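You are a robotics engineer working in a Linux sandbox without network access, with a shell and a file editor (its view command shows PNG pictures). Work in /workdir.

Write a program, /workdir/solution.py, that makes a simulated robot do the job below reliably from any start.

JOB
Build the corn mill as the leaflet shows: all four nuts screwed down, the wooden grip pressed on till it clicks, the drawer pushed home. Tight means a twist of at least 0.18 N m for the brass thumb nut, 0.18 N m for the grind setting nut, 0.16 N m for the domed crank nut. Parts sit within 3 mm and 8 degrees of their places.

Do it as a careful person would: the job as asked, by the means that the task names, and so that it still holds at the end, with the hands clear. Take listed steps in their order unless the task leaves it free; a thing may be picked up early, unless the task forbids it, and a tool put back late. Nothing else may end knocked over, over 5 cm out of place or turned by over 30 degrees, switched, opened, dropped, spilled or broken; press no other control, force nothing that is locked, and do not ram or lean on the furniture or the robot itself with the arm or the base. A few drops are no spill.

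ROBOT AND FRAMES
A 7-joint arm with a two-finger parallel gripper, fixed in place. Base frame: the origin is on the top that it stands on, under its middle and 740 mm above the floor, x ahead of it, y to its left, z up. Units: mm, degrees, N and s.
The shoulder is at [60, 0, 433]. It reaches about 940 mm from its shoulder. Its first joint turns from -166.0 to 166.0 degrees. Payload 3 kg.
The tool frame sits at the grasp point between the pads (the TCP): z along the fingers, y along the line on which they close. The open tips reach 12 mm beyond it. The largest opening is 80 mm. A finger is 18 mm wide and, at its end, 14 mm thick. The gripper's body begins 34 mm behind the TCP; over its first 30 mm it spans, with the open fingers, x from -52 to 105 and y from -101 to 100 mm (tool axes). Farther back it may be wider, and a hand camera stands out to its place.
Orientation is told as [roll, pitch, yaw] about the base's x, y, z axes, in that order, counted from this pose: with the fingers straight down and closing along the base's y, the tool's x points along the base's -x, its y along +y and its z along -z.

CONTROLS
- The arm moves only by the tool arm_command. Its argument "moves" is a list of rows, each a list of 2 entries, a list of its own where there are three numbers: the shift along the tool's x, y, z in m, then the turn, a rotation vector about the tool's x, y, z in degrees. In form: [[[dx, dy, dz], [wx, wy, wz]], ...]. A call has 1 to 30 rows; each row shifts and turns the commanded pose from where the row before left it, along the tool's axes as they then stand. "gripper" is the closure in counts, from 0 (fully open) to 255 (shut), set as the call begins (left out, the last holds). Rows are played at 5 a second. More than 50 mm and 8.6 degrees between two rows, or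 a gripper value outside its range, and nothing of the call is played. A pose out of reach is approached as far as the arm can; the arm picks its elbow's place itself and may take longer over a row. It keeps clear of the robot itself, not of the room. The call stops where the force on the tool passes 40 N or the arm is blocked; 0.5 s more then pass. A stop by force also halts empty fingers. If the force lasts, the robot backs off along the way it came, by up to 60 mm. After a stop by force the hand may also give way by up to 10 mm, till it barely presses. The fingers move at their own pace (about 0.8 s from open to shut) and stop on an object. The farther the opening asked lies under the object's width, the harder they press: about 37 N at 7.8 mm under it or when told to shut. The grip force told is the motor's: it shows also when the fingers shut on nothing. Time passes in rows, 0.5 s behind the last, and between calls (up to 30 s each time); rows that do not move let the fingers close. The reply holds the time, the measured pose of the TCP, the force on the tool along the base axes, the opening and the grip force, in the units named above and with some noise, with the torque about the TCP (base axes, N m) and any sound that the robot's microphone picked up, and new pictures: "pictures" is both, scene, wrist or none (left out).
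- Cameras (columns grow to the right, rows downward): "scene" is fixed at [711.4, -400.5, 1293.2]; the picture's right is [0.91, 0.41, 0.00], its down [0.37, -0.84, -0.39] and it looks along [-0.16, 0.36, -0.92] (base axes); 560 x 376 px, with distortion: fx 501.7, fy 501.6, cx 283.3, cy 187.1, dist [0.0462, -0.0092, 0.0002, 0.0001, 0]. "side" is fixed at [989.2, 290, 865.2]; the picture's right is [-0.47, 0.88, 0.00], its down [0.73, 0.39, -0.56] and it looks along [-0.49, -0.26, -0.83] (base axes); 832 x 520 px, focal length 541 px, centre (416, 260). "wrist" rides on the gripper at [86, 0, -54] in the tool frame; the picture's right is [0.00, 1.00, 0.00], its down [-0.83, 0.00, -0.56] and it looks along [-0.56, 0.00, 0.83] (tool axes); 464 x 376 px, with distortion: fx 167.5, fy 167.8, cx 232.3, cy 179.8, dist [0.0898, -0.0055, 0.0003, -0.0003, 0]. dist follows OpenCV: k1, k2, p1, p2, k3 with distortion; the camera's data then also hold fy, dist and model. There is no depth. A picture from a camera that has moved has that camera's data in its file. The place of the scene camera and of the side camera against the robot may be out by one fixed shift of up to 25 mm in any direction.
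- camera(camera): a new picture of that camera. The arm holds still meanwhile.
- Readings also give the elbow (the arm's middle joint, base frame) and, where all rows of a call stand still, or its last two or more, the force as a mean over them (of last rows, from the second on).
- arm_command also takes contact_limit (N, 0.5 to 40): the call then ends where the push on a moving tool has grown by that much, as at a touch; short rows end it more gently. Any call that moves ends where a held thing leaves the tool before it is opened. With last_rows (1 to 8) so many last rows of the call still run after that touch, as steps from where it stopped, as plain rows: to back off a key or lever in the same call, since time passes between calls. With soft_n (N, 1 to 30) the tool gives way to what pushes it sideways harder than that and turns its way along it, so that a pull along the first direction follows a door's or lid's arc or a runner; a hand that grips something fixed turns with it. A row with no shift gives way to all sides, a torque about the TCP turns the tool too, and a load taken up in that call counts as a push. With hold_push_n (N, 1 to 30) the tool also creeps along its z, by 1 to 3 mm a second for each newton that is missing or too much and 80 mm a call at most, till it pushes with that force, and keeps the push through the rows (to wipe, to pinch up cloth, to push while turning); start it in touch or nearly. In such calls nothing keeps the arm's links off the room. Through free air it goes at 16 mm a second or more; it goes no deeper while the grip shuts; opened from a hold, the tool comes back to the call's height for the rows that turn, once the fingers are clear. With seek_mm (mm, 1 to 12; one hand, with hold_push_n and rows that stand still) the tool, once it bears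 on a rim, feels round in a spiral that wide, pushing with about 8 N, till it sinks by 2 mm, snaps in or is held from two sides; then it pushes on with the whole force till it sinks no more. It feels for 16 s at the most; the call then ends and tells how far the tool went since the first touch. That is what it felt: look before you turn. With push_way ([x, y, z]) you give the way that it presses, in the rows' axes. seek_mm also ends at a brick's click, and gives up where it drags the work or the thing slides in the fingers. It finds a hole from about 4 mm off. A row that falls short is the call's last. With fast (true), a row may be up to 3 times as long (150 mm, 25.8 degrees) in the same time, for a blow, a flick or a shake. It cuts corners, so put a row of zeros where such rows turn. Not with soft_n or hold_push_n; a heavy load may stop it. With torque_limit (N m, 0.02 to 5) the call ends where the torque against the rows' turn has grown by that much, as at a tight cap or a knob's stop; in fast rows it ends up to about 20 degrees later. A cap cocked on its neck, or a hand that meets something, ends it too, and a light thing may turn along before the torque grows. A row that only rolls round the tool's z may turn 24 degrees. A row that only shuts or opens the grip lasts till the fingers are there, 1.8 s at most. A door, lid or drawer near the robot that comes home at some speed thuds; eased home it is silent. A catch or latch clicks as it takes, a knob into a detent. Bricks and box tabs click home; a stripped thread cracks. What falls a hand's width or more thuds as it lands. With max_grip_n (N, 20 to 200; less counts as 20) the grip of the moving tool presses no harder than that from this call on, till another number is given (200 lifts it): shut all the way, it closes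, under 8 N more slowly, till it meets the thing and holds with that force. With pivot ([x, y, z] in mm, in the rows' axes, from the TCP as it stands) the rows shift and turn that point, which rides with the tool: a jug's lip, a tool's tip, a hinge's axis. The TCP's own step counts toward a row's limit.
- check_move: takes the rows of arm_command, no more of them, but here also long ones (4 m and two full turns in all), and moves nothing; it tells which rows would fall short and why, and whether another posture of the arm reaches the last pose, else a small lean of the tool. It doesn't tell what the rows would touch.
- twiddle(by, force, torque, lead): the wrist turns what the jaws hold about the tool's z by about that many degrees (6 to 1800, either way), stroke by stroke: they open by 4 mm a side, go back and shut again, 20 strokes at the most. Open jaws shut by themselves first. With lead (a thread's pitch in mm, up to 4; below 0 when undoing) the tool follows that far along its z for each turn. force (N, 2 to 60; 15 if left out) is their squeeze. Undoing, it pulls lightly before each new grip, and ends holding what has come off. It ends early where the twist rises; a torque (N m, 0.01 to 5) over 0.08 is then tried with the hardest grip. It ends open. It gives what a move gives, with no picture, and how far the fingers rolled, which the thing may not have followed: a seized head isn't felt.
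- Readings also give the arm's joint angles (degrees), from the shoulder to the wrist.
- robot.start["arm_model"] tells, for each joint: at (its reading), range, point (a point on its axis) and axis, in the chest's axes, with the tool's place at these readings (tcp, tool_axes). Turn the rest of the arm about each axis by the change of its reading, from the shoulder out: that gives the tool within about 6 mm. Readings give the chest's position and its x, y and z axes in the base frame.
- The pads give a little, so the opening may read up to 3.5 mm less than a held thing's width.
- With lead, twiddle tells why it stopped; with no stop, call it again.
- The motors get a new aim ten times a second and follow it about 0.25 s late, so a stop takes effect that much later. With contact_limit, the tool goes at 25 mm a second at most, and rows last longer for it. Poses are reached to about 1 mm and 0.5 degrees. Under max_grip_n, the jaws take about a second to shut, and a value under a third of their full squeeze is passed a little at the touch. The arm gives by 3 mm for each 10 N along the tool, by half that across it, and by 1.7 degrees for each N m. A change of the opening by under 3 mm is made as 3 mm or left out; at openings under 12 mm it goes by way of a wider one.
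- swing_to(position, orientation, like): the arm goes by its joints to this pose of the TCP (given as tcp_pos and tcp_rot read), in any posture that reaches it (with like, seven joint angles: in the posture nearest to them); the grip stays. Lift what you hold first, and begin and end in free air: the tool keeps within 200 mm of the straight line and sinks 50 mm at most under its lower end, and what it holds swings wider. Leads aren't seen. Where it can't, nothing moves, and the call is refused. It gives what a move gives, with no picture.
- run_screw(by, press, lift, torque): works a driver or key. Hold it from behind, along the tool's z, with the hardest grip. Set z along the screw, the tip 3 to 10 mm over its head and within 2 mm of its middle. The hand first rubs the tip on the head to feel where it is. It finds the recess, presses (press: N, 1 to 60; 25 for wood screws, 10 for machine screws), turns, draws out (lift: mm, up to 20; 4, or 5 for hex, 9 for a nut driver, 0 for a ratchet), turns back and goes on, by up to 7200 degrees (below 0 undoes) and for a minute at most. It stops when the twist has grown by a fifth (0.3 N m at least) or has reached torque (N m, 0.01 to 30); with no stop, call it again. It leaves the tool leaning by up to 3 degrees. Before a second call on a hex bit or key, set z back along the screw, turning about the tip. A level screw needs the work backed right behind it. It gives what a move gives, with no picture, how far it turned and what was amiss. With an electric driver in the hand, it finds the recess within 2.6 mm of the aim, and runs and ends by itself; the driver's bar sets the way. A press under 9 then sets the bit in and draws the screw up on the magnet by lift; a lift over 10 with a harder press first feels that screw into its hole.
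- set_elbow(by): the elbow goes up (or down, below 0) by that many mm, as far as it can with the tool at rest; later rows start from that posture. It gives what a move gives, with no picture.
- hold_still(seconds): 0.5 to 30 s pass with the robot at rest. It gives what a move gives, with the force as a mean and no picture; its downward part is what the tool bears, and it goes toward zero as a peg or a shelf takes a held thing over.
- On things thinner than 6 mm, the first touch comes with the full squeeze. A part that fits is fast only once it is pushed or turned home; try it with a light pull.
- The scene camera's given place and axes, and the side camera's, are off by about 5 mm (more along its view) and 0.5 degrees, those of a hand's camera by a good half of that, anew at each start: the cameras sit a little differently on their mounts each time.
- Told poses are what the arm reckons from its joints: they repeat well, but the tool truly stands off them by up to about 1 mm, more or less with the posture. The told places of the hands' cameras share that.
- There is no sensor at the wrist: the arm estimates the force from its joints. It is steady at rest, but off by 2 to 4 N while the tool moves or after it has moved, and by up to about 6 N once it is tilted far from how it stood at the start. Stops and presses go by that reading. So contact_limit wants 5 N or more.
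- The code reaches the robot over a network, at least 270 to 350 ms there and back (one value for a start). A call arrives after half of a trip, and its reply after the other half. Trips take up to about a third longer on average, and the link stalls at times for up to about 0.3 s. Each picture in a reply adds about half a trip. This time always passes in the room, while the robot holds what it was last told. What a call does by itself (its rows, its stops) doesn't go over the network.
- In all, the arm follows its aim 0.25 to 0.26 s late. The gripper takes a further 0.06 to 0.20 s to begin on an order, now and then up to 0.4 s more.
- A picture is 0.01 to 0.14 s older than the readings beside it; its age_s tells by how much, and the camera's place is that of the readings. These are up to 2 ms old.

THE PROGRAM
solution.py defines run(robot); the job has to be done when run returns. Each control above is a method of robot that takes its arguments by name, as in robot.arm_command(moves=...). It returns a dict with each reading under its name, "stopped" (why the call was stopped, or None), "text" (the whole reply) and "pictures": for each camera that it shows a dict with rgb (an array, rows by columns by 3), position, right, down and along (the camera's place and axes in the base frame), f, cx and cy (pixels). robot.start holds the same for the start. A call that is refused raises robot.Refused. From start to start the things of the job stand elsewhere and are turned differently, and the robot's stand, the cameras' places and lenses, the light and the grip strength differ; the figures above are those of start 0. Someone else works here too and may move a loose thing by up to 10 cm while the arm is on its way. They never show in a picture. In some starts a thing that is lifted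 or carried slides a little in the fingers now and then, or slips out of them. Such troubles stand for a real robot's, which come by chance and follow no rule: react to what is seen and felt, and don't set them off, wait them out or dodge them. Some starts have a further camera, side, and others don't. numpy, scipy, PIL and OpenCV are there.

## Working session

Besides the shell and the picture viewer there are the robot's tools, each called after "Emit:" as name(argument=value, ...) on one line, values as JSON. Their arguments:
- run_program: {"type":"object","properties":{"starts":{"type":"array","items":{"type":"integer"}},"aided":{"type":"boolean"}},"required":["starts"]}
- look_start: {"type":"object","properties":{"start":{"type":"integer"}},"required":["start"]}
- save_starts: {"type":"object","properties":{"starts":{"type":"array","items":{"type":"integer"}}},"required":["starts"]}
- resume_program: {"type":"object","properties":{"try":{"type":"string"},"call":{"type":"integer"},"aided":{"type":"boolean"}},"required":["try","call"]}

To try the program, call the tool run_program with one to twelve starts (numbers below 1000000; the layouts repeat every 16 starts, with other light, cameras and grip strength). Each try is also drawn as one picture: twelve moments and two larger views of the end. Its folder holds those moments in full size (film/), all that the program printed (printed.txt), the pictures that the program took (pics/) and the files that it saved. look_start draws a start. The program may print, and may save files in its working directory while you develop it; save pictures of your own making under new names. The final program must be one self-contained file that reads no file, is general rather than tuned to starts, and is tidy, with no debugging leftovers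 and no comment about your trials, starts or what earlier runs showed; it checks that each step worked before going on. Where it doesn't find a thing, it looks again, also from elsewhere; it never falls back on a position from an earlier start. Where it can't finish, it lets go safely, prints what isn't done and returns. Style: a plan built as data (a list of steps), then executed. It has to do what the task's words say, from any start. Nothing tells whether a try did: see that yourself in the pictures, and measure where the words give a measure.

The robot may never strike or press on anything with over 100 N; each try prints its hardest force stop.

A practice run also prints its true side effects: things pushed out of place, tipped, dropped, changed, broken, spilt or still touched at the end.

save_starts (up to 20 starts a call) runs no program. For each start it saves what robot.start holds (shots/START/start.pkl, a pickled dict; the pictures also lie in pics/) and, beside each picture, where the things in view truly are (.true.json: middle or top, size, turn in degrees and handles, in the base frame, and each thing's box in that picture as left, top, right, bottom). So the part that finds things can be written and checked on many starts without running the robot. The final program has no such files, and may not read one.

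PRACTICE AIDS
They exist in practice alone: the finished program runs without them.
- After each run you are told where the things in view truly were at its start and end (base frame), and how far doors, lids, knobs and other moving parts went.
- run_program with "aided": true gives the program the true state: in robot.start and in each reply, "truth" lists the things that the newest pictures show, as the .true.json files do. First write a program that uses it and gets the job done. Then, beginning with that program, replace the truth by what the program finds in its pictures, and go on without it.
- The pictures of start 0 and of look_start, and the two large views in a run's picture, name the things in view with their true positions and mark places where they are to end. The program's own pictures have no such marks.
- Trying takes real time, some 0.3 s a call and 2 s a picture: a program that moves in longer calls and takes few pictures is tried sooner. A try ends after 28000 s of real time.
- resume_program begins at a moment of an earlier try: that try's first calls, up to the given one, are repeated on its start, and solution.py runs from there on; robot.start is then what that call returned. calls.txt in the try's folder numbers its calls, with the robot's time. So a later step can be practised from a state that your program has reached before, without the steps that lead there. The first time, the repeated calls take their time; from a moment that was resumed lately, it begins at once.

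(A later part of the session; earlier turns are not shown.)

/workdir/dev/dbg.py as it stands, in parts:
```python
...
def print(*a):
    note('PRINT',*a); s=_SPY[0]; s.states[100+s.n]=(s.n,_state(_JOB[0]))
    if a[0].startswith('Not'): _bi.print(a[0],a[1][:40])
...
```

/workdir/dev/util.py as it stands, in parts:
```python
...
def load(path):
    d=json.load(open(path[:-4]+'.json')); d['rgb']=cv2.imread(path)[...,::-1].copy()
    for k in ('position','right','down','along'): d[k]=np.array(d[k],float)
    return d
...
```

```bash
cd /workdir && cat src/i_steps.py
```

```text
# ---------------------------------------------------------------- the steps

FRONT = np.array([0.0, -1.0, 0.0])
THREAD_TURNS = 6.1
PROOF_TORQUE = 0.22


def survey(job, step):
    job.bench.survey()


def leave_on_seat(job, step, target):
    """Lets the held part go, and counts it as loose again unless it then sits on its seat."""
    least, part = 0.33 if job.is_holding() else 0.42, job.let_go()
    part.fitted = job.sits(part, raised(target, step.seat[2, 3] - target[2, 3]) @ pose(pitch=step.sag), least=least)
    if not part.fitted:
        raise part.lose("does not sit on its seat")


def put_on(job, step):
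    """Slides a part down over its pin, feeling for the way where it bears."""
    arm, target = job.arm, job.fetch(step)
    job.carry(target)
    job.align(target)
    for _ in range(4):
        if job.lower(target[2, 3]):
            break
        arm.follow([arm.aim] * 3, hold_push_n=7, seek_mm=3, push_way=(-arm.aim[2, :3]).tolist())
    if job.is_holding() and job.held_place()[2, 3] > target[2, 3] + (16 if step.fall else 6):
        raise Trouble(f"the {step.kind.name} does not go down")
    leave_on_seat(job, step, target)


def is_over_both_studs(job):
    job.sight_held()
    holes = apply(job.held_place(), [(-STUD_X, 0, 0), (STUD_X, 0, 0)])
    note("holes", holes.round(1))
    return holes[:, 2].max() < STUD_TOP - 2.5


def put_on_studs(job, step):
    """Lowers the hopper over both studs; where it bears on one, it is lifted and tried again a little aside."""
    target = job.fetch(step)
    job.carry(target)
    job.align(target)
    job.lower(step.seat[2, 3] + 27)
    for x, y, yaw in ((0, 0, 0), (0, 0, 0), (0, 1, 0), (0, -1, 0), (1, 0, 0), (-1, 0, 0), (0, 0, 0.7), (0, 0, -0.7)):
        job.align(pose(x, y, 0, yaw) @ target)
        if job.lower(target[2, 3]) and (not job.is_holding() or is_over_both_studs(job)):
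            return leave_on_seat(job, step, target)
        job.arm.line(raised(job.arm.aim, max(step.seat[2, 3] + 27 - job.held_place()[2, 3], 4)), 3, contact_limit=15)
    raise Trouble("the hopper does not go over its studs")


def slide_in(job, step):
    """Sets the drawer's back end down on the mill's foot, and slides it in till the foot carries it."""
    arm = job.arm

    def tool_for(y, z, dip=0.0):
        return job.tool_for(pose(0, y, z, roll=-dip))

    job.fetch(step)
    job.carry(pose(0, -225))
    job.align(pose(0, -215))
    for _ in range(3):
        if job.is_holding():
            arm.go(tool_for(-192, 22))
            job.sight_held()
            arm.line(tool_for(-190, 14.5, 1.7), 3, contact_limit=10)
        if job.is_holding():
            entered = tool_for(-160, 14.5, 1.5)
            arm.follow(line_path(arm.aim, entered, 2) + line_path(entered, tool_for(-115, 13), 3), contact_limit=10)
        note("slid", show(job.held_place()))
        if job.held_place()[1, 3] > -135:
            job.let_go().fitted = True
            return
        if job.is_holding():
            arm.line(tool_for(-200, 16), 3, contact_limit=12)
    raise Trouble("the drawer did not go in")


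def push_home(job, step):
    """Pushes on the drawer's front, with a finger on each side of its knob."""
    arm = job.arm

    def tool_at(y, z=54):
        return job.on_mill(hand((0, y, z), 90, -10))

    arm.travel(tool_at(-170, 110), gripper=closure(40))
    arm.line(tool_at(-170), 5, contact_limit=10)
    for limit in (9, 9, 13):
        arm.line(tool_at(-78), 3, contact_limit=limit)
        note("pushed", job.from_mill(arm.tool)[:3, 3].round(1))
        if job.from_mill(arm.tool)[1, 3] > -86:
            break
        arm.go(tool_at(job.from_mill(arm.tool)[1, 3] - 4))
    arm.move(line_path(arm.aim, tool_at(-150)) + line_path(tool_at(-150), tool_at(-150, 110)))
    if not job.sits(job.fitted_at(step), step.seat, FRONT):
        raise Trouble("the drawer is not home")


def widest_swing(points, place, opening):
    """How far the hand can turn a nut in one stroke without meeting anything, and the yaw to begin at."""
    best, swing = (0, 0), -5
    for spin in range(-100, 201, 5):
        yaw = bearing(place[:3, 3]) + spin
        swing = swing + 5 if can_enter(hand(place[:3, 3], yaw), opening + 5, points) else -5
        if best[0] < swing <= 235:
            best = swing, yaw
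    return min(best[0], 180), best[1]


def stroke(arm, start, swing, opening, step):
    """Turns the nut between the jaws and goes back; returns the angle, and whether the nut seemed to resist."""
    resisted = not arm.follow(arm.rolling(swing, step.lead), gripper=255, torque_limit=0.25, max_grip_n=step.squeeze)
    angle = wrap(heading(inverse(start) @ arm.tool) - 90) + 90
    back = arm.rolling(-angle, step.lead)
    arm.follow(back + line_path(back[-1], start), gripper=closure(opening), max_grip_n=200)
    return angle, resisted


def tighten(arm, start, opening, step):
    """Tells whether the nut stands the proof torque; if so, it is turned on till the jaws slip over its flats."""
    arm.go(start @ pose(yaw=5))
    tight = "rose to the torque" in arm.call("twiddle", by=28, force=60, torque=PROOF_TORQUE)["text"]
    arm.go(start, gripper=closure(opening))
    if tight:
        path = line_path(arm.aim, arm.aim @ pose(yaw=40), turn=4)
        arm.follow([arm.aim, *path], gripper=255, max_grip_n=step.squeeze)
        arm.follow([arm.aim], gripper=closure(opening), max_grip_n=200)
    return tight


def screw_down(job, step):
    """Runs a nut down its thread stroke by stroke, and tightens it."""
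    arm, part = job.arm, job.fitted_at(step)
    opening, middle = round(HOLDS[step.kind][0].width + 9), raised(step.seat, 15.5)
    swing, yaw = widest_swing(job.bench.cloud(part.place, part), job.on_mill(middle), opening)
    note("swing", round(yaw - heading(job.bench.mill.place)) % 360, swing)
    if swing < 25:
        raise Trouble(f"the hand has no room to turn the {part.kind.name}")
    start = hand(job.on_mill(middle)[:3, 3], yaw)
    arm.travel(backed(start, 30), gripper=closure(opening))
    if not arm.line(start, 4, contact_limit=8):
        raise Trouble(f"the fingers met something on the way to the {part.kind.name}")
    turns, balks, tight = 0.0, 0, False
    while not tight and turns < THREAD_TURNS + 1.5:
        angle, resisted = stroke(arm, start, swing, opening, step)
        turns, balks = turns + max(angle, 20) / 360, (balks + 1) * resisted
        tight = (balks > 2 or turns + balks / 2 > THREAD_TURNS + 0.3) and tighten(arm, start, opening, step)
    note("run down after", round(turns, 1))
    arm.go(backed(arm.aim, 50))
    if not (job.sits(part, step.seat, least=0.25) and tight):
        raise Trouble(f"the {part.kind.name} is not {'down' if tight else 'tight'}")


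def over_crank(job, point, opening, *but):
    """The easiest upright pose of the hand at a point of the mill, with its jaws across the crank."""
    points = job.bench.cloud(job.on_mill(pose(*point)), *but)
    tools = [job.on_mill(hand(point, yaw, pitch)) for yaw in (270, 90) for pitch in (0, 15, -15, 30)]
    return min(tools, key=lambda tool: strain(tool) + 200 * (not can_enter(tool, opening, points)))


def straighten(job, step):
    """Brings the crank to the middle of its play, by pinching its end."""
    arm, part = job.arm, job.fitted_at(step)
    pinch = job.from_mill(over_crank(job, apply(step.seat, (CRANK_LENGTH, 0, 14)), 50, part))
    arm.travel(backed(job.on_mill(pinch), 45), gripper=closure(50))
    job.bench.sight_mill(job.bench.look())
    if arm.line(job.on_mill(pinch), 4, contact_limit=8):
        arm.follow([arm.aim] * 4, gripper=255)
        arm.jaws(50)
    arm.go(backed(arm.aim, 45))
    if not job.sits(part, step.seat):
        raise Trouble("the crank does not point to the back")


def press_on(job, step):
    """Presses on the grip's top with the shut fingers, harder each time, till it clicks."""
    arm, part = job.arm, job.fitted_at(step)
    top = over_crank(job, apply(step.seat, (0, 0, 38.5 + 12)), 0, part)
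    arm.travel(raised(top, 25), gripper=255)
    for limit in (18, 28, 35):
        if not arm.snapped:
            arm.line(raised(top, -16), 1, contact_limit=limit)
            note("pressed", arm.reply["wrist_force"], change(top, arm.tool))
            arm.go(raised(top, 15))
    if not (job.sits(part, step.seat) and arm.snapped):
        raise Trouble("the grip has not clicked")


@dataclass(frozen=True, eq=False)
class Step:
    name: str
    action: Callable
    kind: Kind = None
    seat: np.ndarray = None  # where the part is to be after the step, in the mill's frame
    fall: float = 0.0  # how far it may slide down by itself where the hand cannot follow
    fall_cost: float = 0.1
    sag: float = 0.0  # how far it tips by its own weight once it is let go
    lead: float = 1.0
    squeeze: float = 30.0  # the grip with which the jaws slip on a nut before its thread comes to harm


PLAN = [
    Step("find the mill and its parts", survey),
    Step("slide the drawer in", slide_in, DRAWER, pose(0, -115, 12)),
    Step("push the drawer home", push_home, DRAWER, pose(0, -65.3, 12)),
    Step("put the spring on the spindle", put_on, SPRING, pose(z=80), fall=75),
    Step("put the ring burr in its socket", put_on, RING, pose(z=80), fall=60, fall_cost=2.0),
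    Step("put the cone burr on the spindle", put_on, CONE, pose(z=96), fall=20),
    Step("put the hopper on its studs", put_on_studs, HOPPER, pose(z=104), fall=17),
    Step("set the first thumb nut on its stud", put_on, THUMB_NUT, pose(STUD_X, 0, 115)),
    Step("screw the first thumb nut down", screw_down, THUMB_NUT, pose(STUD_X, 0, 109)),
    Step("set the second thumb nut on its stud", put_on, THUMB_NUT, pose(-STUD_X, 0, 115)),
    Step("screw the second thumb nut down", screw_down, THUMB_NUT, pose(-STUD_X, 0, 109)),
    Step("set the grind nut on the spindle", put_on, GRIND_NUT, pose(z=158)),
    Step("screw the grind nut down", screw_down, GRIND_NUT, pose(z=149.3), lead=1.5, squeeze=22),
    Step("put the crank on the square", put_on, CRANK, pose(z=168, yaw=90), sag=8),
    Step("set the domed nut on the spindle", put_on, DOMED_NUT, pose(z=184)),
    Step("screw the domed nut down", screw_down, DOMED_NUT, pose(z=178)),
    Step("straighten the crank", straighten, CRANK, pose(z=168, yaw=90)),
    Step("set the grip on the crank's pin", put_on, GRIP, pose(0, CRANK_LENGTH, 180)),
    Step("press the grip on", press_on, GRIP, pose(0, CRANK_LENGTH, 177.5)),
]
ATTEMPTS = 7


def tries(job, name, action):
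    """Runs an action; tells whether it went without trouble."""
    try:
        action()
        return True
    except (Trouble, ValueError, job.arm.robot.Refused) as trouble:
        print(f"{name}: {trouble}")
        return False


def carry_out(job, step):
    """Does a step, beginning it anew after trouble; tells whether it got done."""
    for _ in range(ATTEMPTS):
        tries(job, "unwind the arm", job.arm.unwind)
        if tries(job, step.name, lambda: step.action(job, step)):
            return True
        if not any(tries(job, "free the hand", job.recover) for _ in range(3)):
            break
    return False


def run(robot):
    job = Job(robot)
    for number, step in enumerate(PLAN):
        begin(job, step)
        if not carry_out(job, step):
            print("Not done:", "; ".join(step.name for step in PLAN[number:]))
            break
    tries(job, "withdraw", job.withdraw)
```

```bash
cd /workdir && cat src/e_arm.py; ls runs/ | grep 024; ls runs/024_start407
```

```text
# ---------------------------------------------------------------- the arm

SHOULDER = np.array([60.0, 0.0])
CROSSING_HEIGHT = 260.0


class Trouble(Exception):
    """Something did not go as it should."""


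def hand(point, yaw, pitch=0.0, roll=0.0):
    """The tool's pose with the fingers down. At yaw 0 they close along y and the camera looks towards +x."""
    return pose(*point, yaw, pitch, roll) @ DOWN


def raised(matrix, height):
    return pose(z=height) @ matrix


def backed(tool, way):
    return tool @ pose(z=-way)


def tilt(tool):
    return lean(tool @ DOWN)


def bearing(point):
    return np.degrees(np.arctan2(point[1] - SHOULDER[1], point[0] - SHOULDER[0]))


def to_polar(tool):
    """Distance and bearing from the shoulder, height, the wrist's turn, and the tilt as a rotation vector."""
    azimuth = bearing(tool[:3, 3])
    turn = Rotation.from_matrix((pose(yaw=-azimuth) @ tool @ DOWN)[:3, :3])
    _, _, z, w = turn.as_quat()
    spin = wrap(np.degrees(2 * np.arctan2(z, w)) - 60) + 60
    leaning = (turn * Rotation.from_euler("z", -spin, degrees=True)).as_rotvec(degrees=True)
    return np.array([np.linalg.norm(tool[:2, 3] - SHOULDER), azimuth, tool[2, 3], spin, *leaning[:2]])


def from_polar(polar):
    distance, azimuth, height, spin, tilt_x, tilt_y = polar
    return pose(*SHOULDER, 0, azimuth) @ twist([distance, 0, height, tilt_x, tilt_y, 0]) @ pose(yaw=spin) @ DOWN


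def strain(tool):
    """How awkward a pose is for the arm: by its tilt, and by how far the wrist is out, turned and folded."""
    radius, _, height, spin, _, lean_in = to_polar(tool)
    distance, spin = abs(np.linalg.norm(backed(tool, 210)[:2, 3] - SHOULDER) - 480), abs(spin - 45)
    fold = 0.19 * (300 - radius) - 1.85 * lean_in - 0.2 * height + 13
    return tilt(tool) + 0.02 * distance + max(distance - 280, 0) + 0.03 * spin + max(spin - 140, 0) + 3 * max(fold, 0)


def line_path(start, end, step=30.0, turn=7.0):
    """Poses along the straight line, one for each row."""
    rotation = untwist(inverse(start) @ end)[3:]
    shift = end[:3, 3] - start[:3, 3]
    count = int(np.ceil(max(np.linalg.norm(shift) / step, np.linalg.norm(rotation) / turn, 1e-6)))
    return [pose(*shift * share) @ start @ twist(np.r_[0, 0, 0, rotation * share])
            for share in np.arange(1, count + 1) / count]


def arc_path(start, end, step=42.0, turn=7.5):
    """Poses on a way round the robot's foot, with the wrist turning the way that its joint allows."""
    a, b = to_polar(start), to_polar(end)
    change = b - a
    length = np.linalg.norm([change[0], np.radians(change[1]) * max(a[0], b[0]), change[2]])
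    angle = np.linalg.norm([change[1] + change[3], *change[4:]]) + 0.3 * abs(change[1])
    count = int(np.ceil(max(length / step, angle / turn, 1e-6)))
    return [from_polar(a + change * share) for share in np.arange(1, count + 1) / count]


def above(tool):
    """The pose over the given one from which the hand can cross the table."""
    polar = to_polar(tool)
    polar[0], polar[2] = np.clip(polar[0], 330, 700), max(polar[2], CROSSING_HEIGHT)
    return from_polar(polar)


def route(start, end):
    return line_path(start, above(start)) + arc_path(above(start), above(end)) + line_path(above(end), end)


def rows_of(start, path):
    """The rows for a path, and the pose that they end at. The robot takes shifts in whole tenths of a mm."""
    rows = []
    for end in path:
        step = untwist(inverse(start) @ end)
        shift, turn = step[:3].round(1), step[3:].round(2)
        rows.append([(shift / 1000).tolist(), turn.tolist()])
        start = start @ twist(np.r_[shift, turn])
    return rows, start


def nearest_on(path, tool):
    fine = [between for a, b in zip(path, path[1:]) for between in line_path(a, b, 0.1)]
    return min(fine, key=lambda between: np.linalg.norm(between[:3, 3] - tool[:3, 3]))


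def closure(opening):
    return int(round(255 * (1 - opening / 80)))


class Arm:
    """Keeps track of the commanded pose (aim) and the measured one (tool)."""

    def __init__(self, robot):
        self.robot, self.snapped = robot, False
        self.read(robot.start)
        self.aim = self.tool

    def read(self, reply):
        self.reply = reply
        roll, pitch, yaw = reply["tcp_rot"]
        self.tool = hand(reply["tcp_pos"], yaw, pitch, roll)
        self.opening = reply["gripper_width"]
        self.snapped |= "snap" in str(reply.get("heard"))

    def call(self, control, **arguments):
        """Runs a control that moves the arm in its own way."""
        self.read(getattr(self.robot, control)(**arguments))
        self.aim = self.tool
        return self.reply

    def follow(self, path, **options):
        """Plays the poses as rows; tells whether the arm got through them."""
        for first in range(0, len(path), 30):
            piece = path[first:first + 30]
            start, (rows, self.aim) = self.aim, rows_of(self.aim, piece)
            self.read(self.robot.arm_command(moves=rows, **options))
            if self.reply["stopped"] or "out of reach" in self.reply["text"]:
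                on_line = "on the row's line" in self.reply["text"]
                self.aim = nearest_on([start, *piece], self.tool) if on_line else self.tool
                return False
        if "hold_push_n" in options or "soft_n" in options:
            self.aim = self.tool
        return True

    def line(self, end, step=30.0, turn=7.0, rest=0, **options):
        return self.follow(line_path(self.aim, end, step, turn) + [end] * rest, **options)

    def move(self, path, tolerance=10.0, **options):
        """Follows a path through free air and comes to rest at its end."""
        if not self.follow(path + path[-1:], **options):
            if self.reply["stopped"] or np.linalg.norm(untwist(inverse(self.tool) @ path[-1])) > tolerance:
                raise Trouble(f"the arm did not get there ({self.reply['stopped'] or 'out of reach'})")
        note("landed", (self.tool[:3, 3] - path[-1][:3, 3]).round(1), change(path[-1], self.tool)[3:])
        self.aim = self.tool

    def go(self, end, **options):
        self.move(line_path(self.aim, end), **options)

    def travel(self, end, **options):
        self.move(route(self.aim, end), **options)

    def reaches(self, *paths):
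        """Whether the arm could follow the paths, one after the other."""
        share = 30 // len(paths)
        rows, _ = rows_of(self.aim, [tool for path in paths for tool in path[::-len(path) // share][::-1]])
        try:
            return "every row is in reach" in self.robot.check_move(moves=rows)["text"]
        except self.robot.Refused:
            return False

    def unwind(self, anyway=False):
        """Gives the arm a plain posture again where its upper arm or its forearm has come to be twisted."""
        if anyway or (np.abs(self.reply["joint angles"])[[2, 4]] > (60, 90)).any():
            azimuth = bearing(self.aim[:3, 3])
            plain = from_polar([540, azimuth, 380, 45, 0, 0])
            self.go(above(self.aim), tolerance=FAR)
            self.move(arc_path(self.aim, plain), tolerance=FAR)
            if self.tool[2, 3] < 170:
                raise Trouble("the arm cannot come up")
            self.call("set_elbow", by=120)
            self.call("swing_to", position=plain[:3, 3].tolist(), orientation=[0, 0, azimuth + 45],
                      like=[azimuth, 0, 0, 125, 0, 35, -45])

    def jaws(self, opening):
        self.follow([self.aim], gripper=closure(opening))

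    def rolling(self, angle, lead):
        """A path that waits for the jaws, then rolls about the tool's axis as a screw of that lead does."""
        shares = np.linspace(0, 1, int(np.ceil(abs(angle) / 23.5)) + 1)
        return [self.aim @ pose(z=lead * angle * share / 360, yaw=angle * share) for share in shares]
024_start400
024_start401
024_start402
024_start403
024_start404
024_start405
024_start406
024_start407
024_start408
024_start409
024_start410
024_start411
calls.txt
film
film.png
pics
printed.txt
solution.py
```

```bash
cd /workdir && cat runs/024_start407/printed.txt | cut -c1-300; wc -l runs/024_start407/calls.txt; head -5 runs/024_start407/calls.txt | cut -c1-400; grep -n -i "snap\|click\|heard" runs/024_start407/calls.txt | cut -c1-300 | head; ls runs/024_start407/pics | tail -80 | tr '\n' ' '
```

```text
set the grip on the crank's pin: the wooden grip is no longer where it was
set the grip on the crank's pin: the wooden grip does not sit on its seat
press the grip on: the grip has not clicked
press the grip on: the grip has not clicked
press the grip on: the grip has not clicked
press the grip on: the grip has not clicked
press the grip on: the grip has not clicked
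press the grip on: the grip has not clicked
press the grip on: the grip has not clicked
Not done: press the grip on
898 runs/024_start407/calls.txt
1 5.5 s arm_command
2 5.8 s camera
3 9.5 s arm_command
4 9.8 s camera
5 13.7 s arm_command
837_wrist.json 837_wrist.png 845_wrist.json 845_wrist.png 847_wrist.json 847_wrist.png 853_wrist.json 853_wrist.png 862_wrist.json 862_wrist.png 868_wrist.json 868_wrist.png 871_wrist.json 871_wrist.png 873_wrist.json 873_wrist.png 875_wrist.json 875_wrist.png 879_wrist.json 879_wrist.png 882_wrist.json 882_wrist.png 885_wrist.json 885_wrist.png 887_wrist.json 887_wrist.png 889_wrist.json 889_wrist.png 893_wrist.json 893_wrist.png 896_wrist.json 896_wrist.png 899_wrist.json 899_wrist.png 901_wrist.json 901_wrist.png 903_wrist.json 903_wrist.png 908_wrist.json 908_wrist.png 911_wrist.json 911_wrist.png 914_wrist.json 914_wrist.png 916_wrist.json 916_wrist.png 918_wrist.json 918_wrist.png 922_wrist.json 922_wrist.png 925_wrist.json 925_wrist.png 928_wrist.json 928_wrist.png 930_wrist.json 930_wrist.png 932_wrist.json 932_wrist.png 936_wrist.json 936_wrist.png 939_wrist.json 939_wrist.png 942_wrist.json 942_wrist.png 944_wrist.json 944_wrist.png 946_wrist.json 946_wrist.png 950_wrist.json 950_wrist.png 953_wrist.json 953_wrist.png 956_wrist.json 956_wrist.png 959_wrist.json 959_wrist.png 961_wrist.json 961_wrist.png 965_wrist.json 965_wrist.png 
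```

```bash
cd /workdir && cat src/f_bench.py
```

```text
# ---------------------------------------------------------------- what is known of the table

KIT = (HOPPER, DRAWER, CRANK, CONE, RING, GRIND_NUT, GRIP, THUMB_NUT, THUMB_NUT, SPRING, DOMED_NUT)
SURE = 1.1  # the merit at which the search for a lost part ends


@dataclass(eq=False)
class Part:
    kind: Kind
    place: np.ndarray
    fitted: bool = False
    lost: bool = False  # whether its place is only a guess
    stray: bool = False  # whether it has left the place where it was laid out
    views: list = field(default_factory=list)  # the close views of it as it lies now

    @property
    def middle(self):
        return pose(*apply(self.place, self.kind.middle))

    def lose(self, how):
        """Marks it as to be looked for anew; returns the trouble to raise."""
        self.lost = self.stray = True
        return Trouble(f"the {self.kind.name} {how}")


def overlap(a, b):
    """Whether the two parts would take up the same room."""
    return any(one.kind.shape.way_out(one.place, apply(other.place, other.kind.probes), UP, 2.0) > 0
               for one, other in ((a, b), (b, a)))


def share_out(kinds, found):
    """Gives each of the kinds a spot of its own from the (merit, part) pairs, with the most merit in all."""
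    spots, table = [], {}
    for merit, part in best_first(found):
        spot = next((spot for spot in spots if overlap(spot, part)), part)
        if spot is part:
            spots.append(part)
        table.setdefault((part.kind, spot), (merit, part))
    merits = np.reshape([table.get((kind, spot), [0])[0] for kind in kinds for spot in spots], (len(kinds), len(spots)))
    pairs = [(kinds[row], spots[column]) for row, column in zip(*linear_sum_assignment(merits, maximize=True))]
    return [table[pair] for pair in pairs if pair in table]


def spots_between(parts):
    """Bare places on the kit's boards: half way between two parts, and clear of the pegs and rests under them."""
    pairs = [(a.middle, b.middle) for a, b in combinations(parts, 2) if 70 < gap(a.middle, b.middle) < 190]
    spots = [pose(*(a[:2, 3] + b[:2, 3]) / 2, BOARD) for a, b in pairs]
    return [spot for spot in spots
            if all(gap(spot, part.middle) > (32 if part.kind.laid_out == BOARD else 80) for part in parts)]


class Bench:
    """The mill, the leaflet and the parts, as the cameras have shown them."""

    def __init__(self, arm):
        self.arm, self.mount = arm, np.eye(4)
        self.mill, self.parts, self.first_views, self.spots = None, [], [], []
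        self.misses = []  # the grasps that have failed

    def others(self, *but):
        return [(part.kind.shape, part.place) for part in self.parts if part not in but and not part.lost]

    def look(self):
        picture = self.arm.robot.camera(camera="wrist")["pictures"]["wrist"]
        return View(picture, self.arm.tool, self.arm.opening).correct(self.mount)

    def look_from(self, tool):
        self.arm.move(arc_path(self.arm.aim, tool), tolerance=FAR, gripper=0)
        return self.look()

    def find_mill(self):
        """Picks the mill out of the fixed cameras' pictures, and makes sure of it from above."""
        pictures = self.arm.robot.start["pictures"]
        guesses = [guess for name in ("scene", "side") if name in pictures
                   for guess in Search([View(pictures[name])], (350, -150), 750, 5.0).find(BODY, count=6)]
        for _, guess in best_first(guesses)[:6]:
            self.arm.travel(above(hand([*guess[:2, 3], 320], bearing(guess[:2, 3]))), gripper=0)
            found = Search([self.look()], guess[:2, 3], 250, 3.0).find(BODY, count=4)
            note("mill", [round(merit, 2) for merit, _ in found])
            if found and found[0][0] > 0.13:
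                return found[0][1]
        raise Trouble("the mill's body is not to be seen")

    def survey(self):
        """Finds the mill, tunes the hand camera on it from four sides, and finds the rest."""
        guess = self.find_mill()
        outward = heading(guess) + 180 * (abs(wrap(heading(guess) - bearing(guess[:2, 3]))) > 90)
        views = [self.look_from(hand([*guess[:2, 3], 225], outward + turn)) for turn in (-90, 0, 85, 165)]
        fits = [fit(views, BODY.shape, guess @ pose(yaw=turn), (5, 5, 0, 0, 0, 3),
                    (8, 8, 6, 6, 4, 4, 3, 2, 2, 1.5, 1.5), mount=np.eye(4)) for turn in (0, 180)]
        place, support, self.mount = max(fits, key=lambda result: result[1])
        note("calibration", show(place), [round(result[1], 2) for result in fits], untwist(self.mount).round(2))
        if support < 0.3:
            raise Trouble("the mill's body does not look as it should")
        self.mill = Part(BODY, place, fitted=True)
        self.parts = [self.mill]
        views = [view.correct(self.mount) for view in views]
        self.find_leaflet(views)
        views += self.side_views(150, 0)
        self.take_stock(views)
        laid_out = [part for part in self.parts if part.kind in KIT and not part.lost]
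        self.first_views = [view.mask([(part.kind.shape, part.place) for part in laid_out]) for view in views]
        self.spots = spots_between(laid_out)

    def side_views(self, x, turn):
        """Pictures of the table from that far out on both sides of the mill."""
        sides = sorted(apply(self.mill.place, [[(x, -10, 230), (x, -110, 230)], [(-x, -110, 230), (-x, -10, 230)]]),
                       key=lambda points: np.linalg.norm(points[0, :2]))
        return [self.look_from(hand(point, bearing(point) + spin + turn))
                for points, spin in zip(sides, (180, 0)) for point in points]

    def find_leaflet(self, views):
        for merit, place in Search(views, self.mill.place[:2, 3], 480, 5.0, self.others()).find(LEAFLET, count=8):
            if (inverse(place) @ self.mill.place)[1, 3] > 0:
                place = place @ pose(yaw=180)
            note("leaflet", round(merit, 2), show(inverse(self.mill.place) @ place))
            if merit > 0.17:
                self.parts.append(Part(LEAFLET, place))
                return

    def take_stock(self, views):
        """Finds the parts of the kit in the views; those that do not show clearly count as lost."""
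        missing = list(KIT)
        for least in (0.3, 0.24, 0.0):
            search = Search(views, self.mill.place[:2, 3], 500, 2.0, self.others())
            found = [(merit, Part(kind, place, lost=not least)) for kind in dict.fromkeys(missing)
                     for merit, place in search.find(kind, count=4 if kind.period else 12)]
            found = [pair for pair in found if not any(overlap(pair[1], other) for other in self.parts)]
            for merit, part in share_out(missing, found):
                if merit > least:
                    note("found", part.kind.name, round(merit, 2), versus(part))
                    missing.remove(part.kind)
                    self.parts.append(part)
        self.parts += [Part(kind, self.mill.place, lost=True) for kind in missing]

    def cloud(self, near, *but, reach=300):
        """Points on the things round a place."""
        points = np.vstack([apply(place, shape.cloud) for shape, place in self.others(*but)])
        return points[np.linalg.norm(points[:, :2] - near[:2, 3], axis=1) < reach]

    def close_views(self, part):
        """Pictures of a part from three sides, from as low as the hand can turn over it however it lies."""
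        arm, polar = self.arm, to_polar(hand(part.middle[:3, 3] + max(part.kind.size / 2 + 30, 55) * UP, 0))
        polar[0] = np.clip(polar[0], 290, 730)
        tools = [from_polar(np.r_[polar[:3], spin, 0, 0]) for spin in np.linspace(-60, 160, 17)]
        points = self.cloud(part.middle)
        rise = max(rise_over(hand_bodies(tool, 80), points) for tool in tools)
        tools = [raised(tool, rise) for tool in tools[::8 if to_polar(arm.aim)[3] < 50 else -8]]
        if gap(arm.aim, tools[0]) > 5 or tilt(arm.aim) > 5 or arm.aim[2, 3] < tools[0][2, 3] - 5:
            arm.travel(tools[0], tolerance=FAR)
        return [self.look_from(tool) for tool in tools]

    def make_out(self, part):
        """Works out from a part's close views how it lies near its place; returns (merit, place)."""
        kind, others = part.kind, self.others(part)
        search = Search(part.views, part.middle[:2, 3], 45 + kind.size, max(kind.size / 45, 1.5), others)
        guesses = [part.place, *(place for _, place in search.find_stray(kind, 3))]
        merit, place = Swarm(part.views, kind, others).best_fit(guesses)
        note("make out", kind.name, round(merit, 2), "col", round(colour_match(part.views, kind, place), 2), show(place), versus(Part(kind, place)))
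        return merit, place

    def examine(self, part):
        """Looks closely at where a part is thought to be; returns (merit, place, views) for what shows there."""
        for _ in range(2):
            looked_at, part.views = part.middle, self.close_views(part)
            merit, part.place = self.make_out(part)
            if merit < 1 or gap(looked_at, part.middle) < 45:
                break
        return merit - 0.04 * sum(gap(part.middle, miss) < 20 for miss in self.misses), part.place, part.views

    def likely_places(self, kind, sweep):
        """Where a lost part may lie: by what has changed since the survey, or by pictures from other places."""
        self.arm.go(above(self.arm.aim), tolerance=FAR)
        views = (self.side_views(*sweep) if sweep else
                 [self.look_from(view.tool).compare(view) for view in self.first_views])
        found = Search(views, self.mill.place[:2, 3], 500, 2.0, self.others()).find_stray(kind, 8)
        found = best_first(((merit + 0.15) * (0.2 + newness(views, kind, place)), place) for merit, place in found)
        note("rummage", [(round(float(m), 2), apply(p, kind.middle).round().tolist()) for m, p in found[:6]])
        return [place for _, place in found]

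    def rummage(self, part):
        """Looks for a lost part where it was last, and then all over the table; returns its place and views."""
        tried, finds = [], [self.examine(part)]
        for sweep, least in ((None, 1.04), ((120, -40), 1.0), ((170, 20), 0.85)):
            allowed = len(tried) + 4
            for place in self.likely_places(part.kind, sweep) if finds[0][0] < SURE else ():
                part.place = place
                if finds[0][0] < SURE and len(tried) < allowed and all(gap(part.middle, other) > 30 for other in tried):
                    tried.append(part.middle)
                    finds = best_first([*finds, self.examine(part)])
            if finds[0][0] > least:
                return finds[0][1:]
        raise Trouble(f"the {part.kind.name} is not to be seen")

    def loose(self, kind):
        """A part of that kind that is not fitted yet: one that has gone astray, or the one nearest to the mill."""
        part = min((part for part in self.parts if part.kind is kind and not part.fitted),
                   key=lambda part: (not part.stray, part.lost, gap(part.place, self.mill.place)))
        part.lost |= kind is CRANK and not part.stray  # its two ends look alike from afar
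        if part.lost:
            part.place, part.views = self.rummage(part)
            part.lost, part.stray = False, True
        return part

    def sight(self, part):
        """Measures a loose part once more as the hand comes near it; tells whether it is still there."""
        kind, others = part.kind, self.others(part)
        view = self.look()
        part.views.append(view)
        slack = kind.slack(4) if lean(part.place) < 0.01 else kind.slack(2, 2, 4)
        _, place = hunt(part.views, kind.shape, [part.place], slack, others)
        support, _ = hunt([view], kind.shape, [place], kind.slack(1, turn=1), others, 0)
        is_there = agreement([view], kind.shape, place, others) + support / 2 > (0.38 if part.stray else 0.6)
        note("sight", kind.name, round(support, 2), change(part.place, place), versus(Part(kind, place)), round(agreement([view], kind.shape, place, others), 2))
        if is_there:
            part.place = place
        return is_there

    def sight_mill(self, view, turn=1.0):
        """Follows the mill, with all that is on it, to where the view shows it; a small change counts by half."""
        others, was = self.others(self.mill), self.mill.place
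        place, support, _ = fit([view], BODY.shape, was, BODY.slack(2, turn=turn), others=others)
        note("sight mill", round(support, 2), change(was, place), versus(Part(BODY, place)))
        if support < 0.3:
            guesses = [guess for merit, guess in Search([view], was[:2, 3], 250, 3.0).find(BODY, 4) if merit > 0.13]
            starts = [pose(*guess[:2, 3], 0, heading(was) + wrap(heading(guess) - heading(was), 180))
                      for guess in guesses[:1]]
            if starts and np.abs(untwist(inverse(was) @ starts[0])).max() > (0 if turn else 8):
                support, place = hunt([view], BODY.shape, starts, BODY.slack(4, turn=2), others)
                note("mill anew", round(support, 2), change(was, place), versus(Part(BODY, place)))
        if support >= 0.3:
            step = untwist(inverse(was) @ place)
            shift = was @ twist(step * (0.5 if np.linalg.norm(step * (1, 1, 0, 0, 0, 2)) < 4.5 else 1)) @ inverse(was)
            for part in self.parts:
                if part.fitted:
                    part.place = shift @ part.place

    def look_over(self, place):
        """Looks down at a place on the mill with the hand empty, and measures the mill anew."""
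        arm = self.arm
        yaw = bearing(place[:3, 3]) + to_polar(arm.aim)[3]
        arm.travel(hand([*place[:2, 3], 245], yaw) @ pose(x=70), tolerance=60, gripper=0)
        view = self.look()
        self.sight_mill(view)
        return view
```

```bash
cd /workdir && cat dev/lv.py | head -40; cat runs/024_start407/pics/837_wrist.json; python3 - <<'E'
import json,glob,os
fs=sorted(glob.glob('runs/024_start407/pics/*_wrist.json'),key=lambda f:int(os.path.basename(f).split('_')[0]))
for f in fs[-75:]:
    d=json.load(open(f)); print(os.path.basename(f)[:3],[round(x) for x in d['position']],end=' | ')
E
tail -3 runs/024_start407/calls.txt
```

```text
# lv.py run:calls[,calls] ...  [box=x0,y0,x1,y1] [sc=1] [cols=4]  -> t.png ; calls may be 'all' or a tag prefix
exec(open('/workdir/dev/off.py').read())
o=dict(x.split('=') for x in sys.argv[1:] if '=' in x); box=list(map(int,o.get('box','0,0,464,376').split(','))); sc=float(o.get('sc',1)); cols=int(o.get('cols',4)); ims=[]
for a in sys.argv[1:]:
    if '=' in a: continue
    run,sel=a.split(':'); sel=sel.split(','); V=views_of(run,lambda i,g:'all' in sel or str(i) in sel or any(t in g for t in sel if not t.isdigit()))
    for v in V:
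        if 'all' in sel or str(v.i) in sel or any(t in v.tag for t in sel if not t.lstrip('-').isdigit()) or any(t.startswith('-') and v is V[int(t)] for t in sel):
            c=cv2.resize(v.rgb[box[1]:box[3],box[0]:box[2],::-1][::-1,::-1],None,fx=sc,fy=sc,interpolation=cv2.INTER_CUBIC); c=(255*(c/255.)**.75).astype(np.uint8).copy()
            cv2.putText(c,f'{run[4:]} #{v.i}',(4,14),0,.5,(255,255,0),1); ims.append(c)
cv2.imwrite('/workdir/dev/t.png',stack([stack(ims[i:i+cols]) for i in range(0,len(ims),cols)],0))
{"position": [386.1, 7.5, 136.3], "right": [0.95, 0.312, -0.0026], "down": [0.2589, -0.7836, 0.5648], "along": [0.1741, -0.5372, -0.8252], "f": 167.5, "cx": 232.3, "cy": 179.8, "fy": 167.8, "dist": [0.0898, -0.0055, 0.0003, -0.0003, 0], "model": "radial", "age_s": 0.046}729 [837, -237, 220] | 732 [840, -229, 218] | 734 [697, -229, 218] | 736 [745, -96, 218] | 739 [745, -88, 214] | 741 [699, -223, 215] | 743 [842, -220, 214] | 746 [553, 24, 124] | 748 [421, -27, 124] | 751 [417, 115, 124] | 755 [554, -225, 283] | 757 [523, -116, 283] | 759 [674, -35, 283] | 761 [705, -120, 284] | 764 [431, -248, 299] | 766 [324, -341, 300] | 768 [448, -410, 300] | 771 [806, -321, 276] | 773 [664, -305, 276] | 775 [728, -178, 276] | 778 [704, -129, 277] | 780 [647, -259, 276] | 782 [788, -268, 277] | 786 [450, -365, 241] | 788 [320, -306, 240] | 790 [422, -205, 241] | 798 [733, -186, 163] | 800 [729, -178, 127] | 811 [385, -3, 131] | 813 [339, -138, 131] | 815 [480, -136, 131] | 820 [467, -77, 173] | 822 [442, -96, 151] | 833 [489, -122, 145] | 835 [344, -128, 137] | 837 [386, 8, 136] | 845 [333, -113, 158] | 847 [332, -113, 121] | 853 [584, -293, 292] | 862 [518, -315, 297] | 868 [715, -414, 298] | 871 [727, -324, 304] | 873 [586, -302, 305] | 875 [656, -177, 305] | 879 [594,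 -12, 297] | 882 [716, -413, 297] | 885 [728, -323, 304] | 887 [586, -302, 305] | 889 [656, -176, 305] | 893 [594, -12, 298] | 896 [716, -413, 298] | 899 [727, -324, 305] | 901 [587, -301, 305] | 903 [655, -177, 305] | 908 [592, -12, 299] | 911 [716, -413, 298] | 914 [728, -324, 305] | 916 [587, -301, 306] | 918 [655, -177, 304] | 922 [593, -12, 298] | 925 [716, -413, 297] | 928 [728, -324, 305] | 930 [586, -302, 304] | 932 [655, -177, 305] | 936 [592, -12, 298] | 939 [716, -413, 298] | 942 [727, -324, 305] | 944 [587, -302, 305] | 946 [655, -176, 305] | 950 [594, -12, 298] | 953 [717, -414, 297] | 956 [728, -324, 304] | 959 [586, -302, 305] | 961 [656, -176, 305] | 965 [594, -12, 299] | 896 2209.2 s arm_command
897 2209.6 s camera
898 2211.5 s arm_command
```

View /workdir/runs/024_start407/film.png

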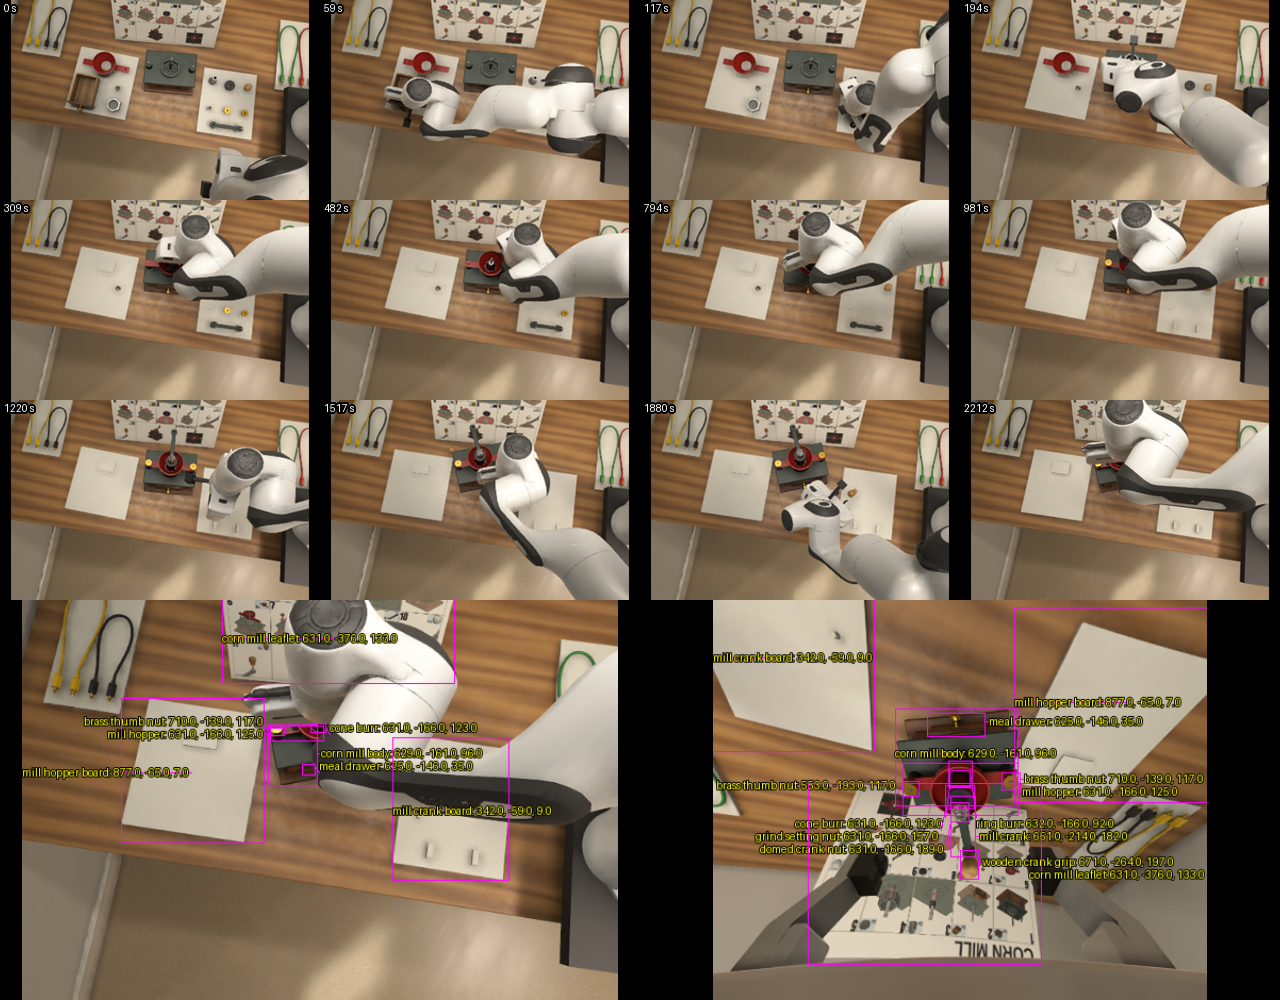

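```bash
cd /workdir && cat dev/mont.py; python3 - <<'E'
import json,glob,os
fs=sorted(glob.glob('runs/024_start407/pics/*_wrist.json'),key=lambda f:int(os.path.basename(f).split('_')[0]))
calls=[l.split() for l in open('runs/024_start407/calls.txt')]
cams=[c for c in calls if c[3]=='camera']
print(len(fs),len(cams))
fs=fs[-len(cams):]
for f,c in zip(fs,cams):
    if 1130<float(c[1])<1620:
        d=json.load(open(f)); print(os.path.basename(f)[:3],c[0],c[1],[round(x) for x in d['position']],end=' | ')
E
```

```text
import sys,cv2,numpy as np
# usage: mont.py out cols scale rot crop(x0,y0,x1,y1|-) files...
out,cols,sc,rot,crop=sys.argv[1:6]; cols=int(cols); sc=float(sc)
ims=[]
for f in sys.argv[6:]:
    im=cv2.imread(f)
    if crop!='-':
        x0,y0,x1,y1=map(int,crop.split(',')); im=im[y0:y1,x0:x1]
    if rot=='1': im=im[::-1,::-1]
    im=cv2.resize(im,None,fx=sc,fy=sc,interpolation=cv2.INTER_CUBIC)
    if ims: im=cv2.resize(im,ims[0].shape[1::-1])
    cv2.putText(im,f.split('/')[-1][:-4],(5,18),0,0.55,(255,255,0),2)
    ims.append(im)
while len(ims)%cols: ims.append(ims[0]*0)
cv2.imwrite(out,np.vstack([np.hstack(ims[r:r+cols]) for r in range(0,len(ims),cols)]))
219 218
528 473 1133.3 [515, -243, 328] | 530 475 1137.9 [577, -115, 328] | 534 479 1147.0 [215, -128, 177] | 540 484 1157.7 [436, -181, 298] | 543 487 1165.8 [310, -66, 136] | 545 489 1170.4 [224, -179, 136] | 547 491 1175.1 [360, -220, 136] | 550 494 1183.8 [377, -239, 130] | 552 496 1188.4 [242, -198, 129] | 554 498 1193.0 [328, -85, 129] | 557 501 1203.7 [586, -68, 276] | 559 503 1207.9 [501, -156, 277] | 561 505 1212.0 [584, -241, 279] | 563 507 1215.8 [672, -172, 278] | 565 509 1218.2 [520, -178, 283] | 568 511 1220.4 [520, -58, 283] | 570 513 1226.8 [647, -29, 282] | 572 515 1229.1 [654, -117, 284] | 575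 518 1241.7 [330, -85, 130] | 577 520 1246.3 [242, -197, 130] | 579 522 1251.0 [377, -241, 130] | 582 525 1258.9 [414, -244, 176] | 584 527 1263.1 [599, -200, 274] | 586 529 1267.7 [645, -64, 274] | 589 532 1277.7 [499, -68, 283] | 591 534 1282.3 [442, -198, 282] | 594 536 1286.9 [583, -207, 282] | 597 539 1296.5 [632, -188, 282] | 599 541 1301.1 [489, -186, 282] | 601 543 1305.6 [539, -53, 282] | 609 551 1328.9 [334, -180, 175] | 611 553 1331.6 [322, -166, 146] | 624 565 1369.0 [447, -129, 137] | 626 567 1373.6 [304, -130, 136] | 628 569 1378.6 [352, 4, 137] | 632 573 1392.0 [304, -132, 159] | 634 575 1394.2 [304, -133, 122] | 640 581 1413.9 [521, -299, 292] | 646 587 1425.8 [460, -337, 298] | 650 590 1434.0 [654, -315, 307] | 652 592 1438.6 [513, -289, 308] | 654 594 1443.2 [586, -167, 307] | 658 598 1450.6 [551, 3, 299] | 661 601 1456.0 [586, -167, 307] | 663 603 1460.7 [513, -288, 308] | 665 605 1465.2 [653, -315, 308] | 669 609 1480.5 [585, -67, 278] | 671 611 1484.7 [501, -156, 278] | 673 613 1488.8 [583, -240, 279] | 675 615 1492.6 [672, -173, 277] | 677 617 1495.1 [520, -178, 283] | 679 619 1497.3 [521, -57, 282] | 681 621 1503.8 [647, -28, 283] | 683 623 1506.2 [653, -118, 283] | 687 626 1518.6 [503, -14, 222] | 689 628 1523.2 [462, -151, 222] | 691 630 1527.8 [604, -143, 221] | 694 633 1538.1 [642, -127, 236] | 696 635 1542.8 [499, -140, 236] | 698 637 1547.4 [536, -2, 236] | 701 640 1558.1 [694, 14, 207] | 703 642 1562.7 [667, -126, 206] | 705 644 1567.4 [808, -103, 207] | 708 647 1578.6 [818, -27, 123] | 710 649 1583.2 [680, -64, 124] | 712 651 1587.8 [693, 78, 124] | 716 654 1601.8 [556, -275, 283] | 718 656 1604.1 [533, -172, 282] | 720 658 1610.3 [646, 36, 284] | 722 660 1612.7 [686, -52, 283] | 
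```

```bash
cd /workdir && P=runs/024_start407/pics; python3 dev/mont.py dev/t.png 4 0.85 1 - $P/534_wrist.png $P/609_wrist.png $P/634_wrist.png $P/640_wrist.png $P/646_wrist.png $P/650_wrist.png $P/652_wrist.png $P/654_wrist.png $P/661_wrist.png $P/798_wrist.png $P/800_wrist.png $P/811_wrist.png $P/822_wrist.png $P/847_wrist.png $P/853_wrist.png $P/862_wrist.png
```

```text
(no output)
```

View /workdir/dev/t.png

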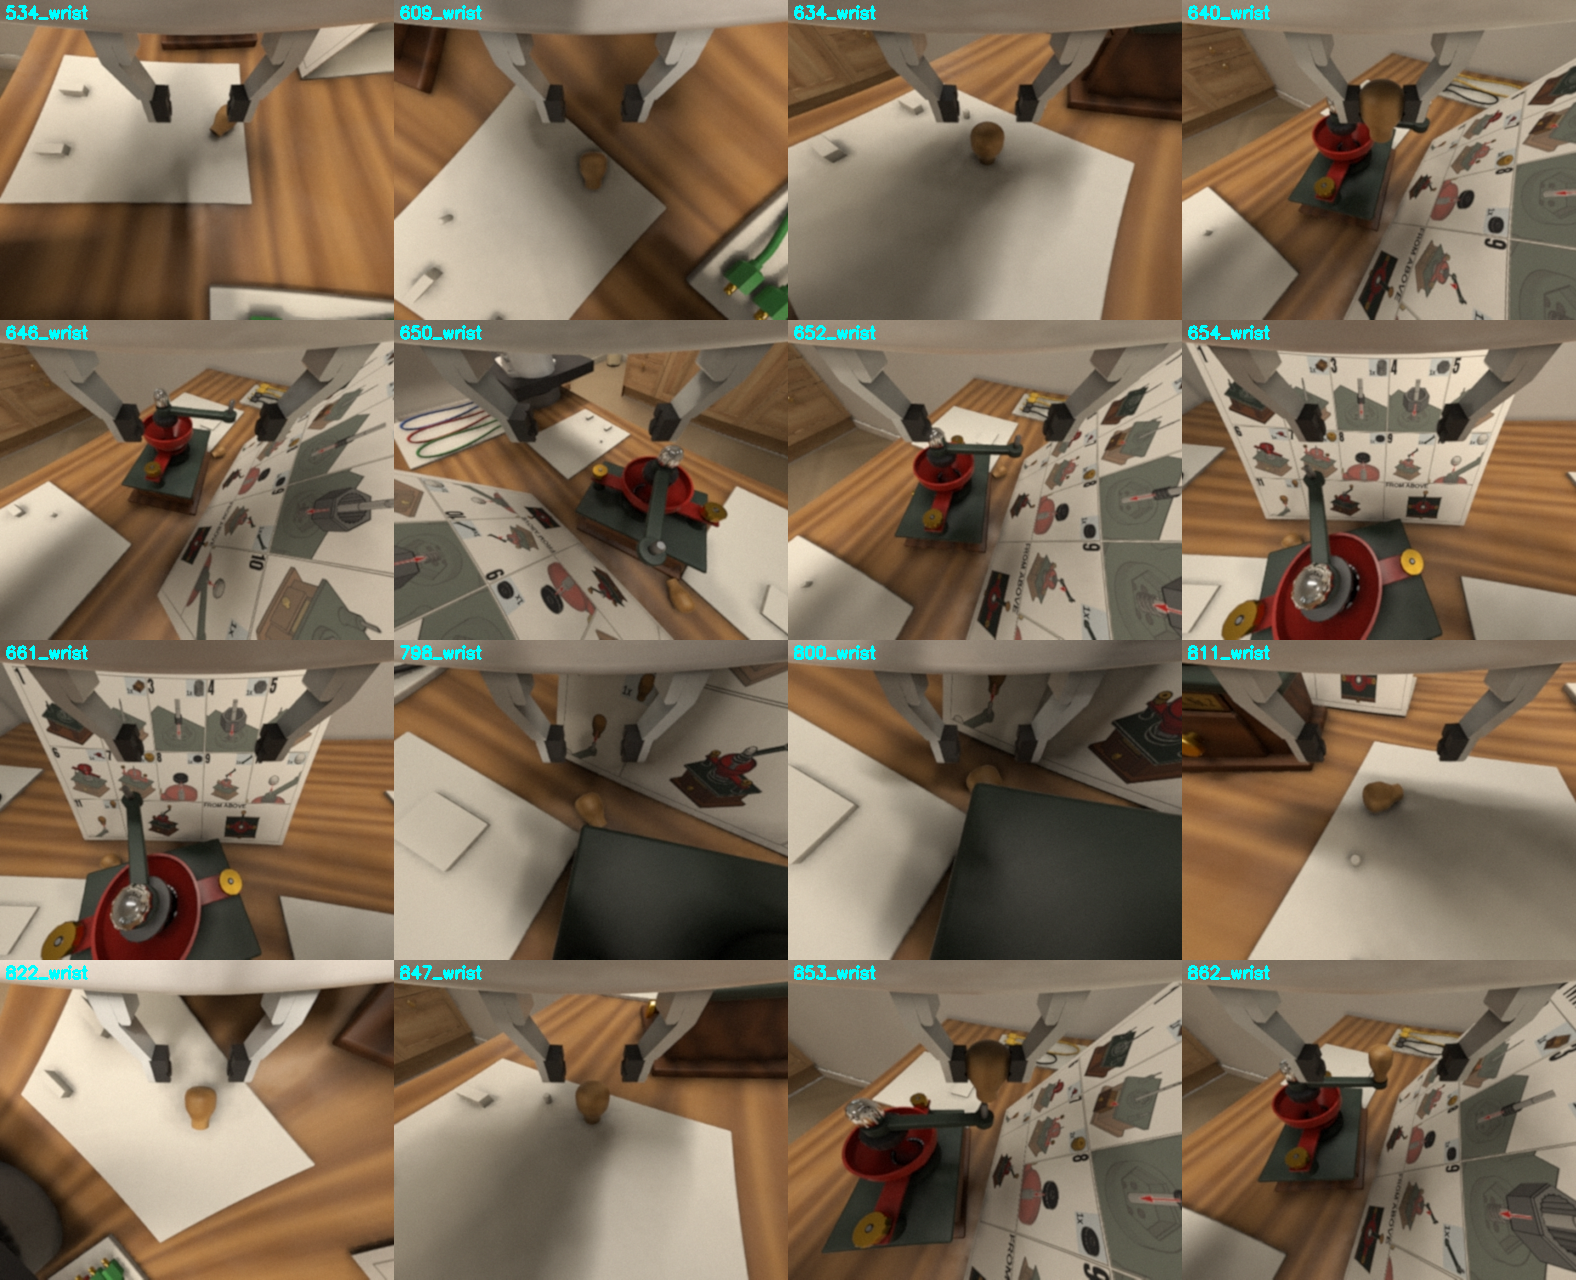

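```bash
cd /workdir && P=runs/024_start407/pics; python3 dev/mont.py dev/t.png 4 0.85 1 - $P/530_wrist.png $P/557_wrist.png $P/572_wrist.png $P/579_wrist.png $P/582_wrist.png $P/584_wrist.png $P/586_wrist.png $P/669_wrist.png; sed -n 520,530p runs/024_start407/calls.txt; sed -n 785,815p runs/024_start407/calls.txt | tr '\n' ';'
```

```text
520 1246.3 s camera
521 1250.7 s arm_command
522 1251.0 s camera
523 1257.3 s arm_command
524 1258.5 s arm_command
525 1258.9 s camera
526 1262.8 s arm_command
527 1263.1 s camera
528 1267.3 s arm_command
529 1267.7 s camera
530 1276.0 s arm_command
785 1963.3 s arm_command;786 1965.1 s arm_command;787 1968.3 s arm_command;788 1968.6 s camera;789 1970.3 s arm_command;790 1973.5 s arm_command;791 1981.0 s arm_command;792 1982.1 s arm_command;793 1983.3 s arm_command;794 1985.0 s arm_command;795 1987.3 s arm_command;796 1987.6 s camera;797 1992.5 s arm_command;798 1999.4 s arm_command;799 2002.7 s arm_command;800 2004.1 s arm_command;801 2006.0 s arm_command;802 2006.3 s camera;803 2009.2 s arm_command;804 2010.5 s arm_command;805 2010.8 s camera;806 2015.0 s arm_command;807 2015.3 s camera;808 2019.6 s arm_command;809 2019.9 s camera;810 2023.5 s arm_command;811 2024.8 s arm_command;812 2027.3 s arm_command;813 2027.7 s camera;814 2034.6 s arm_command;815 2036.5 s arm_command;
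```

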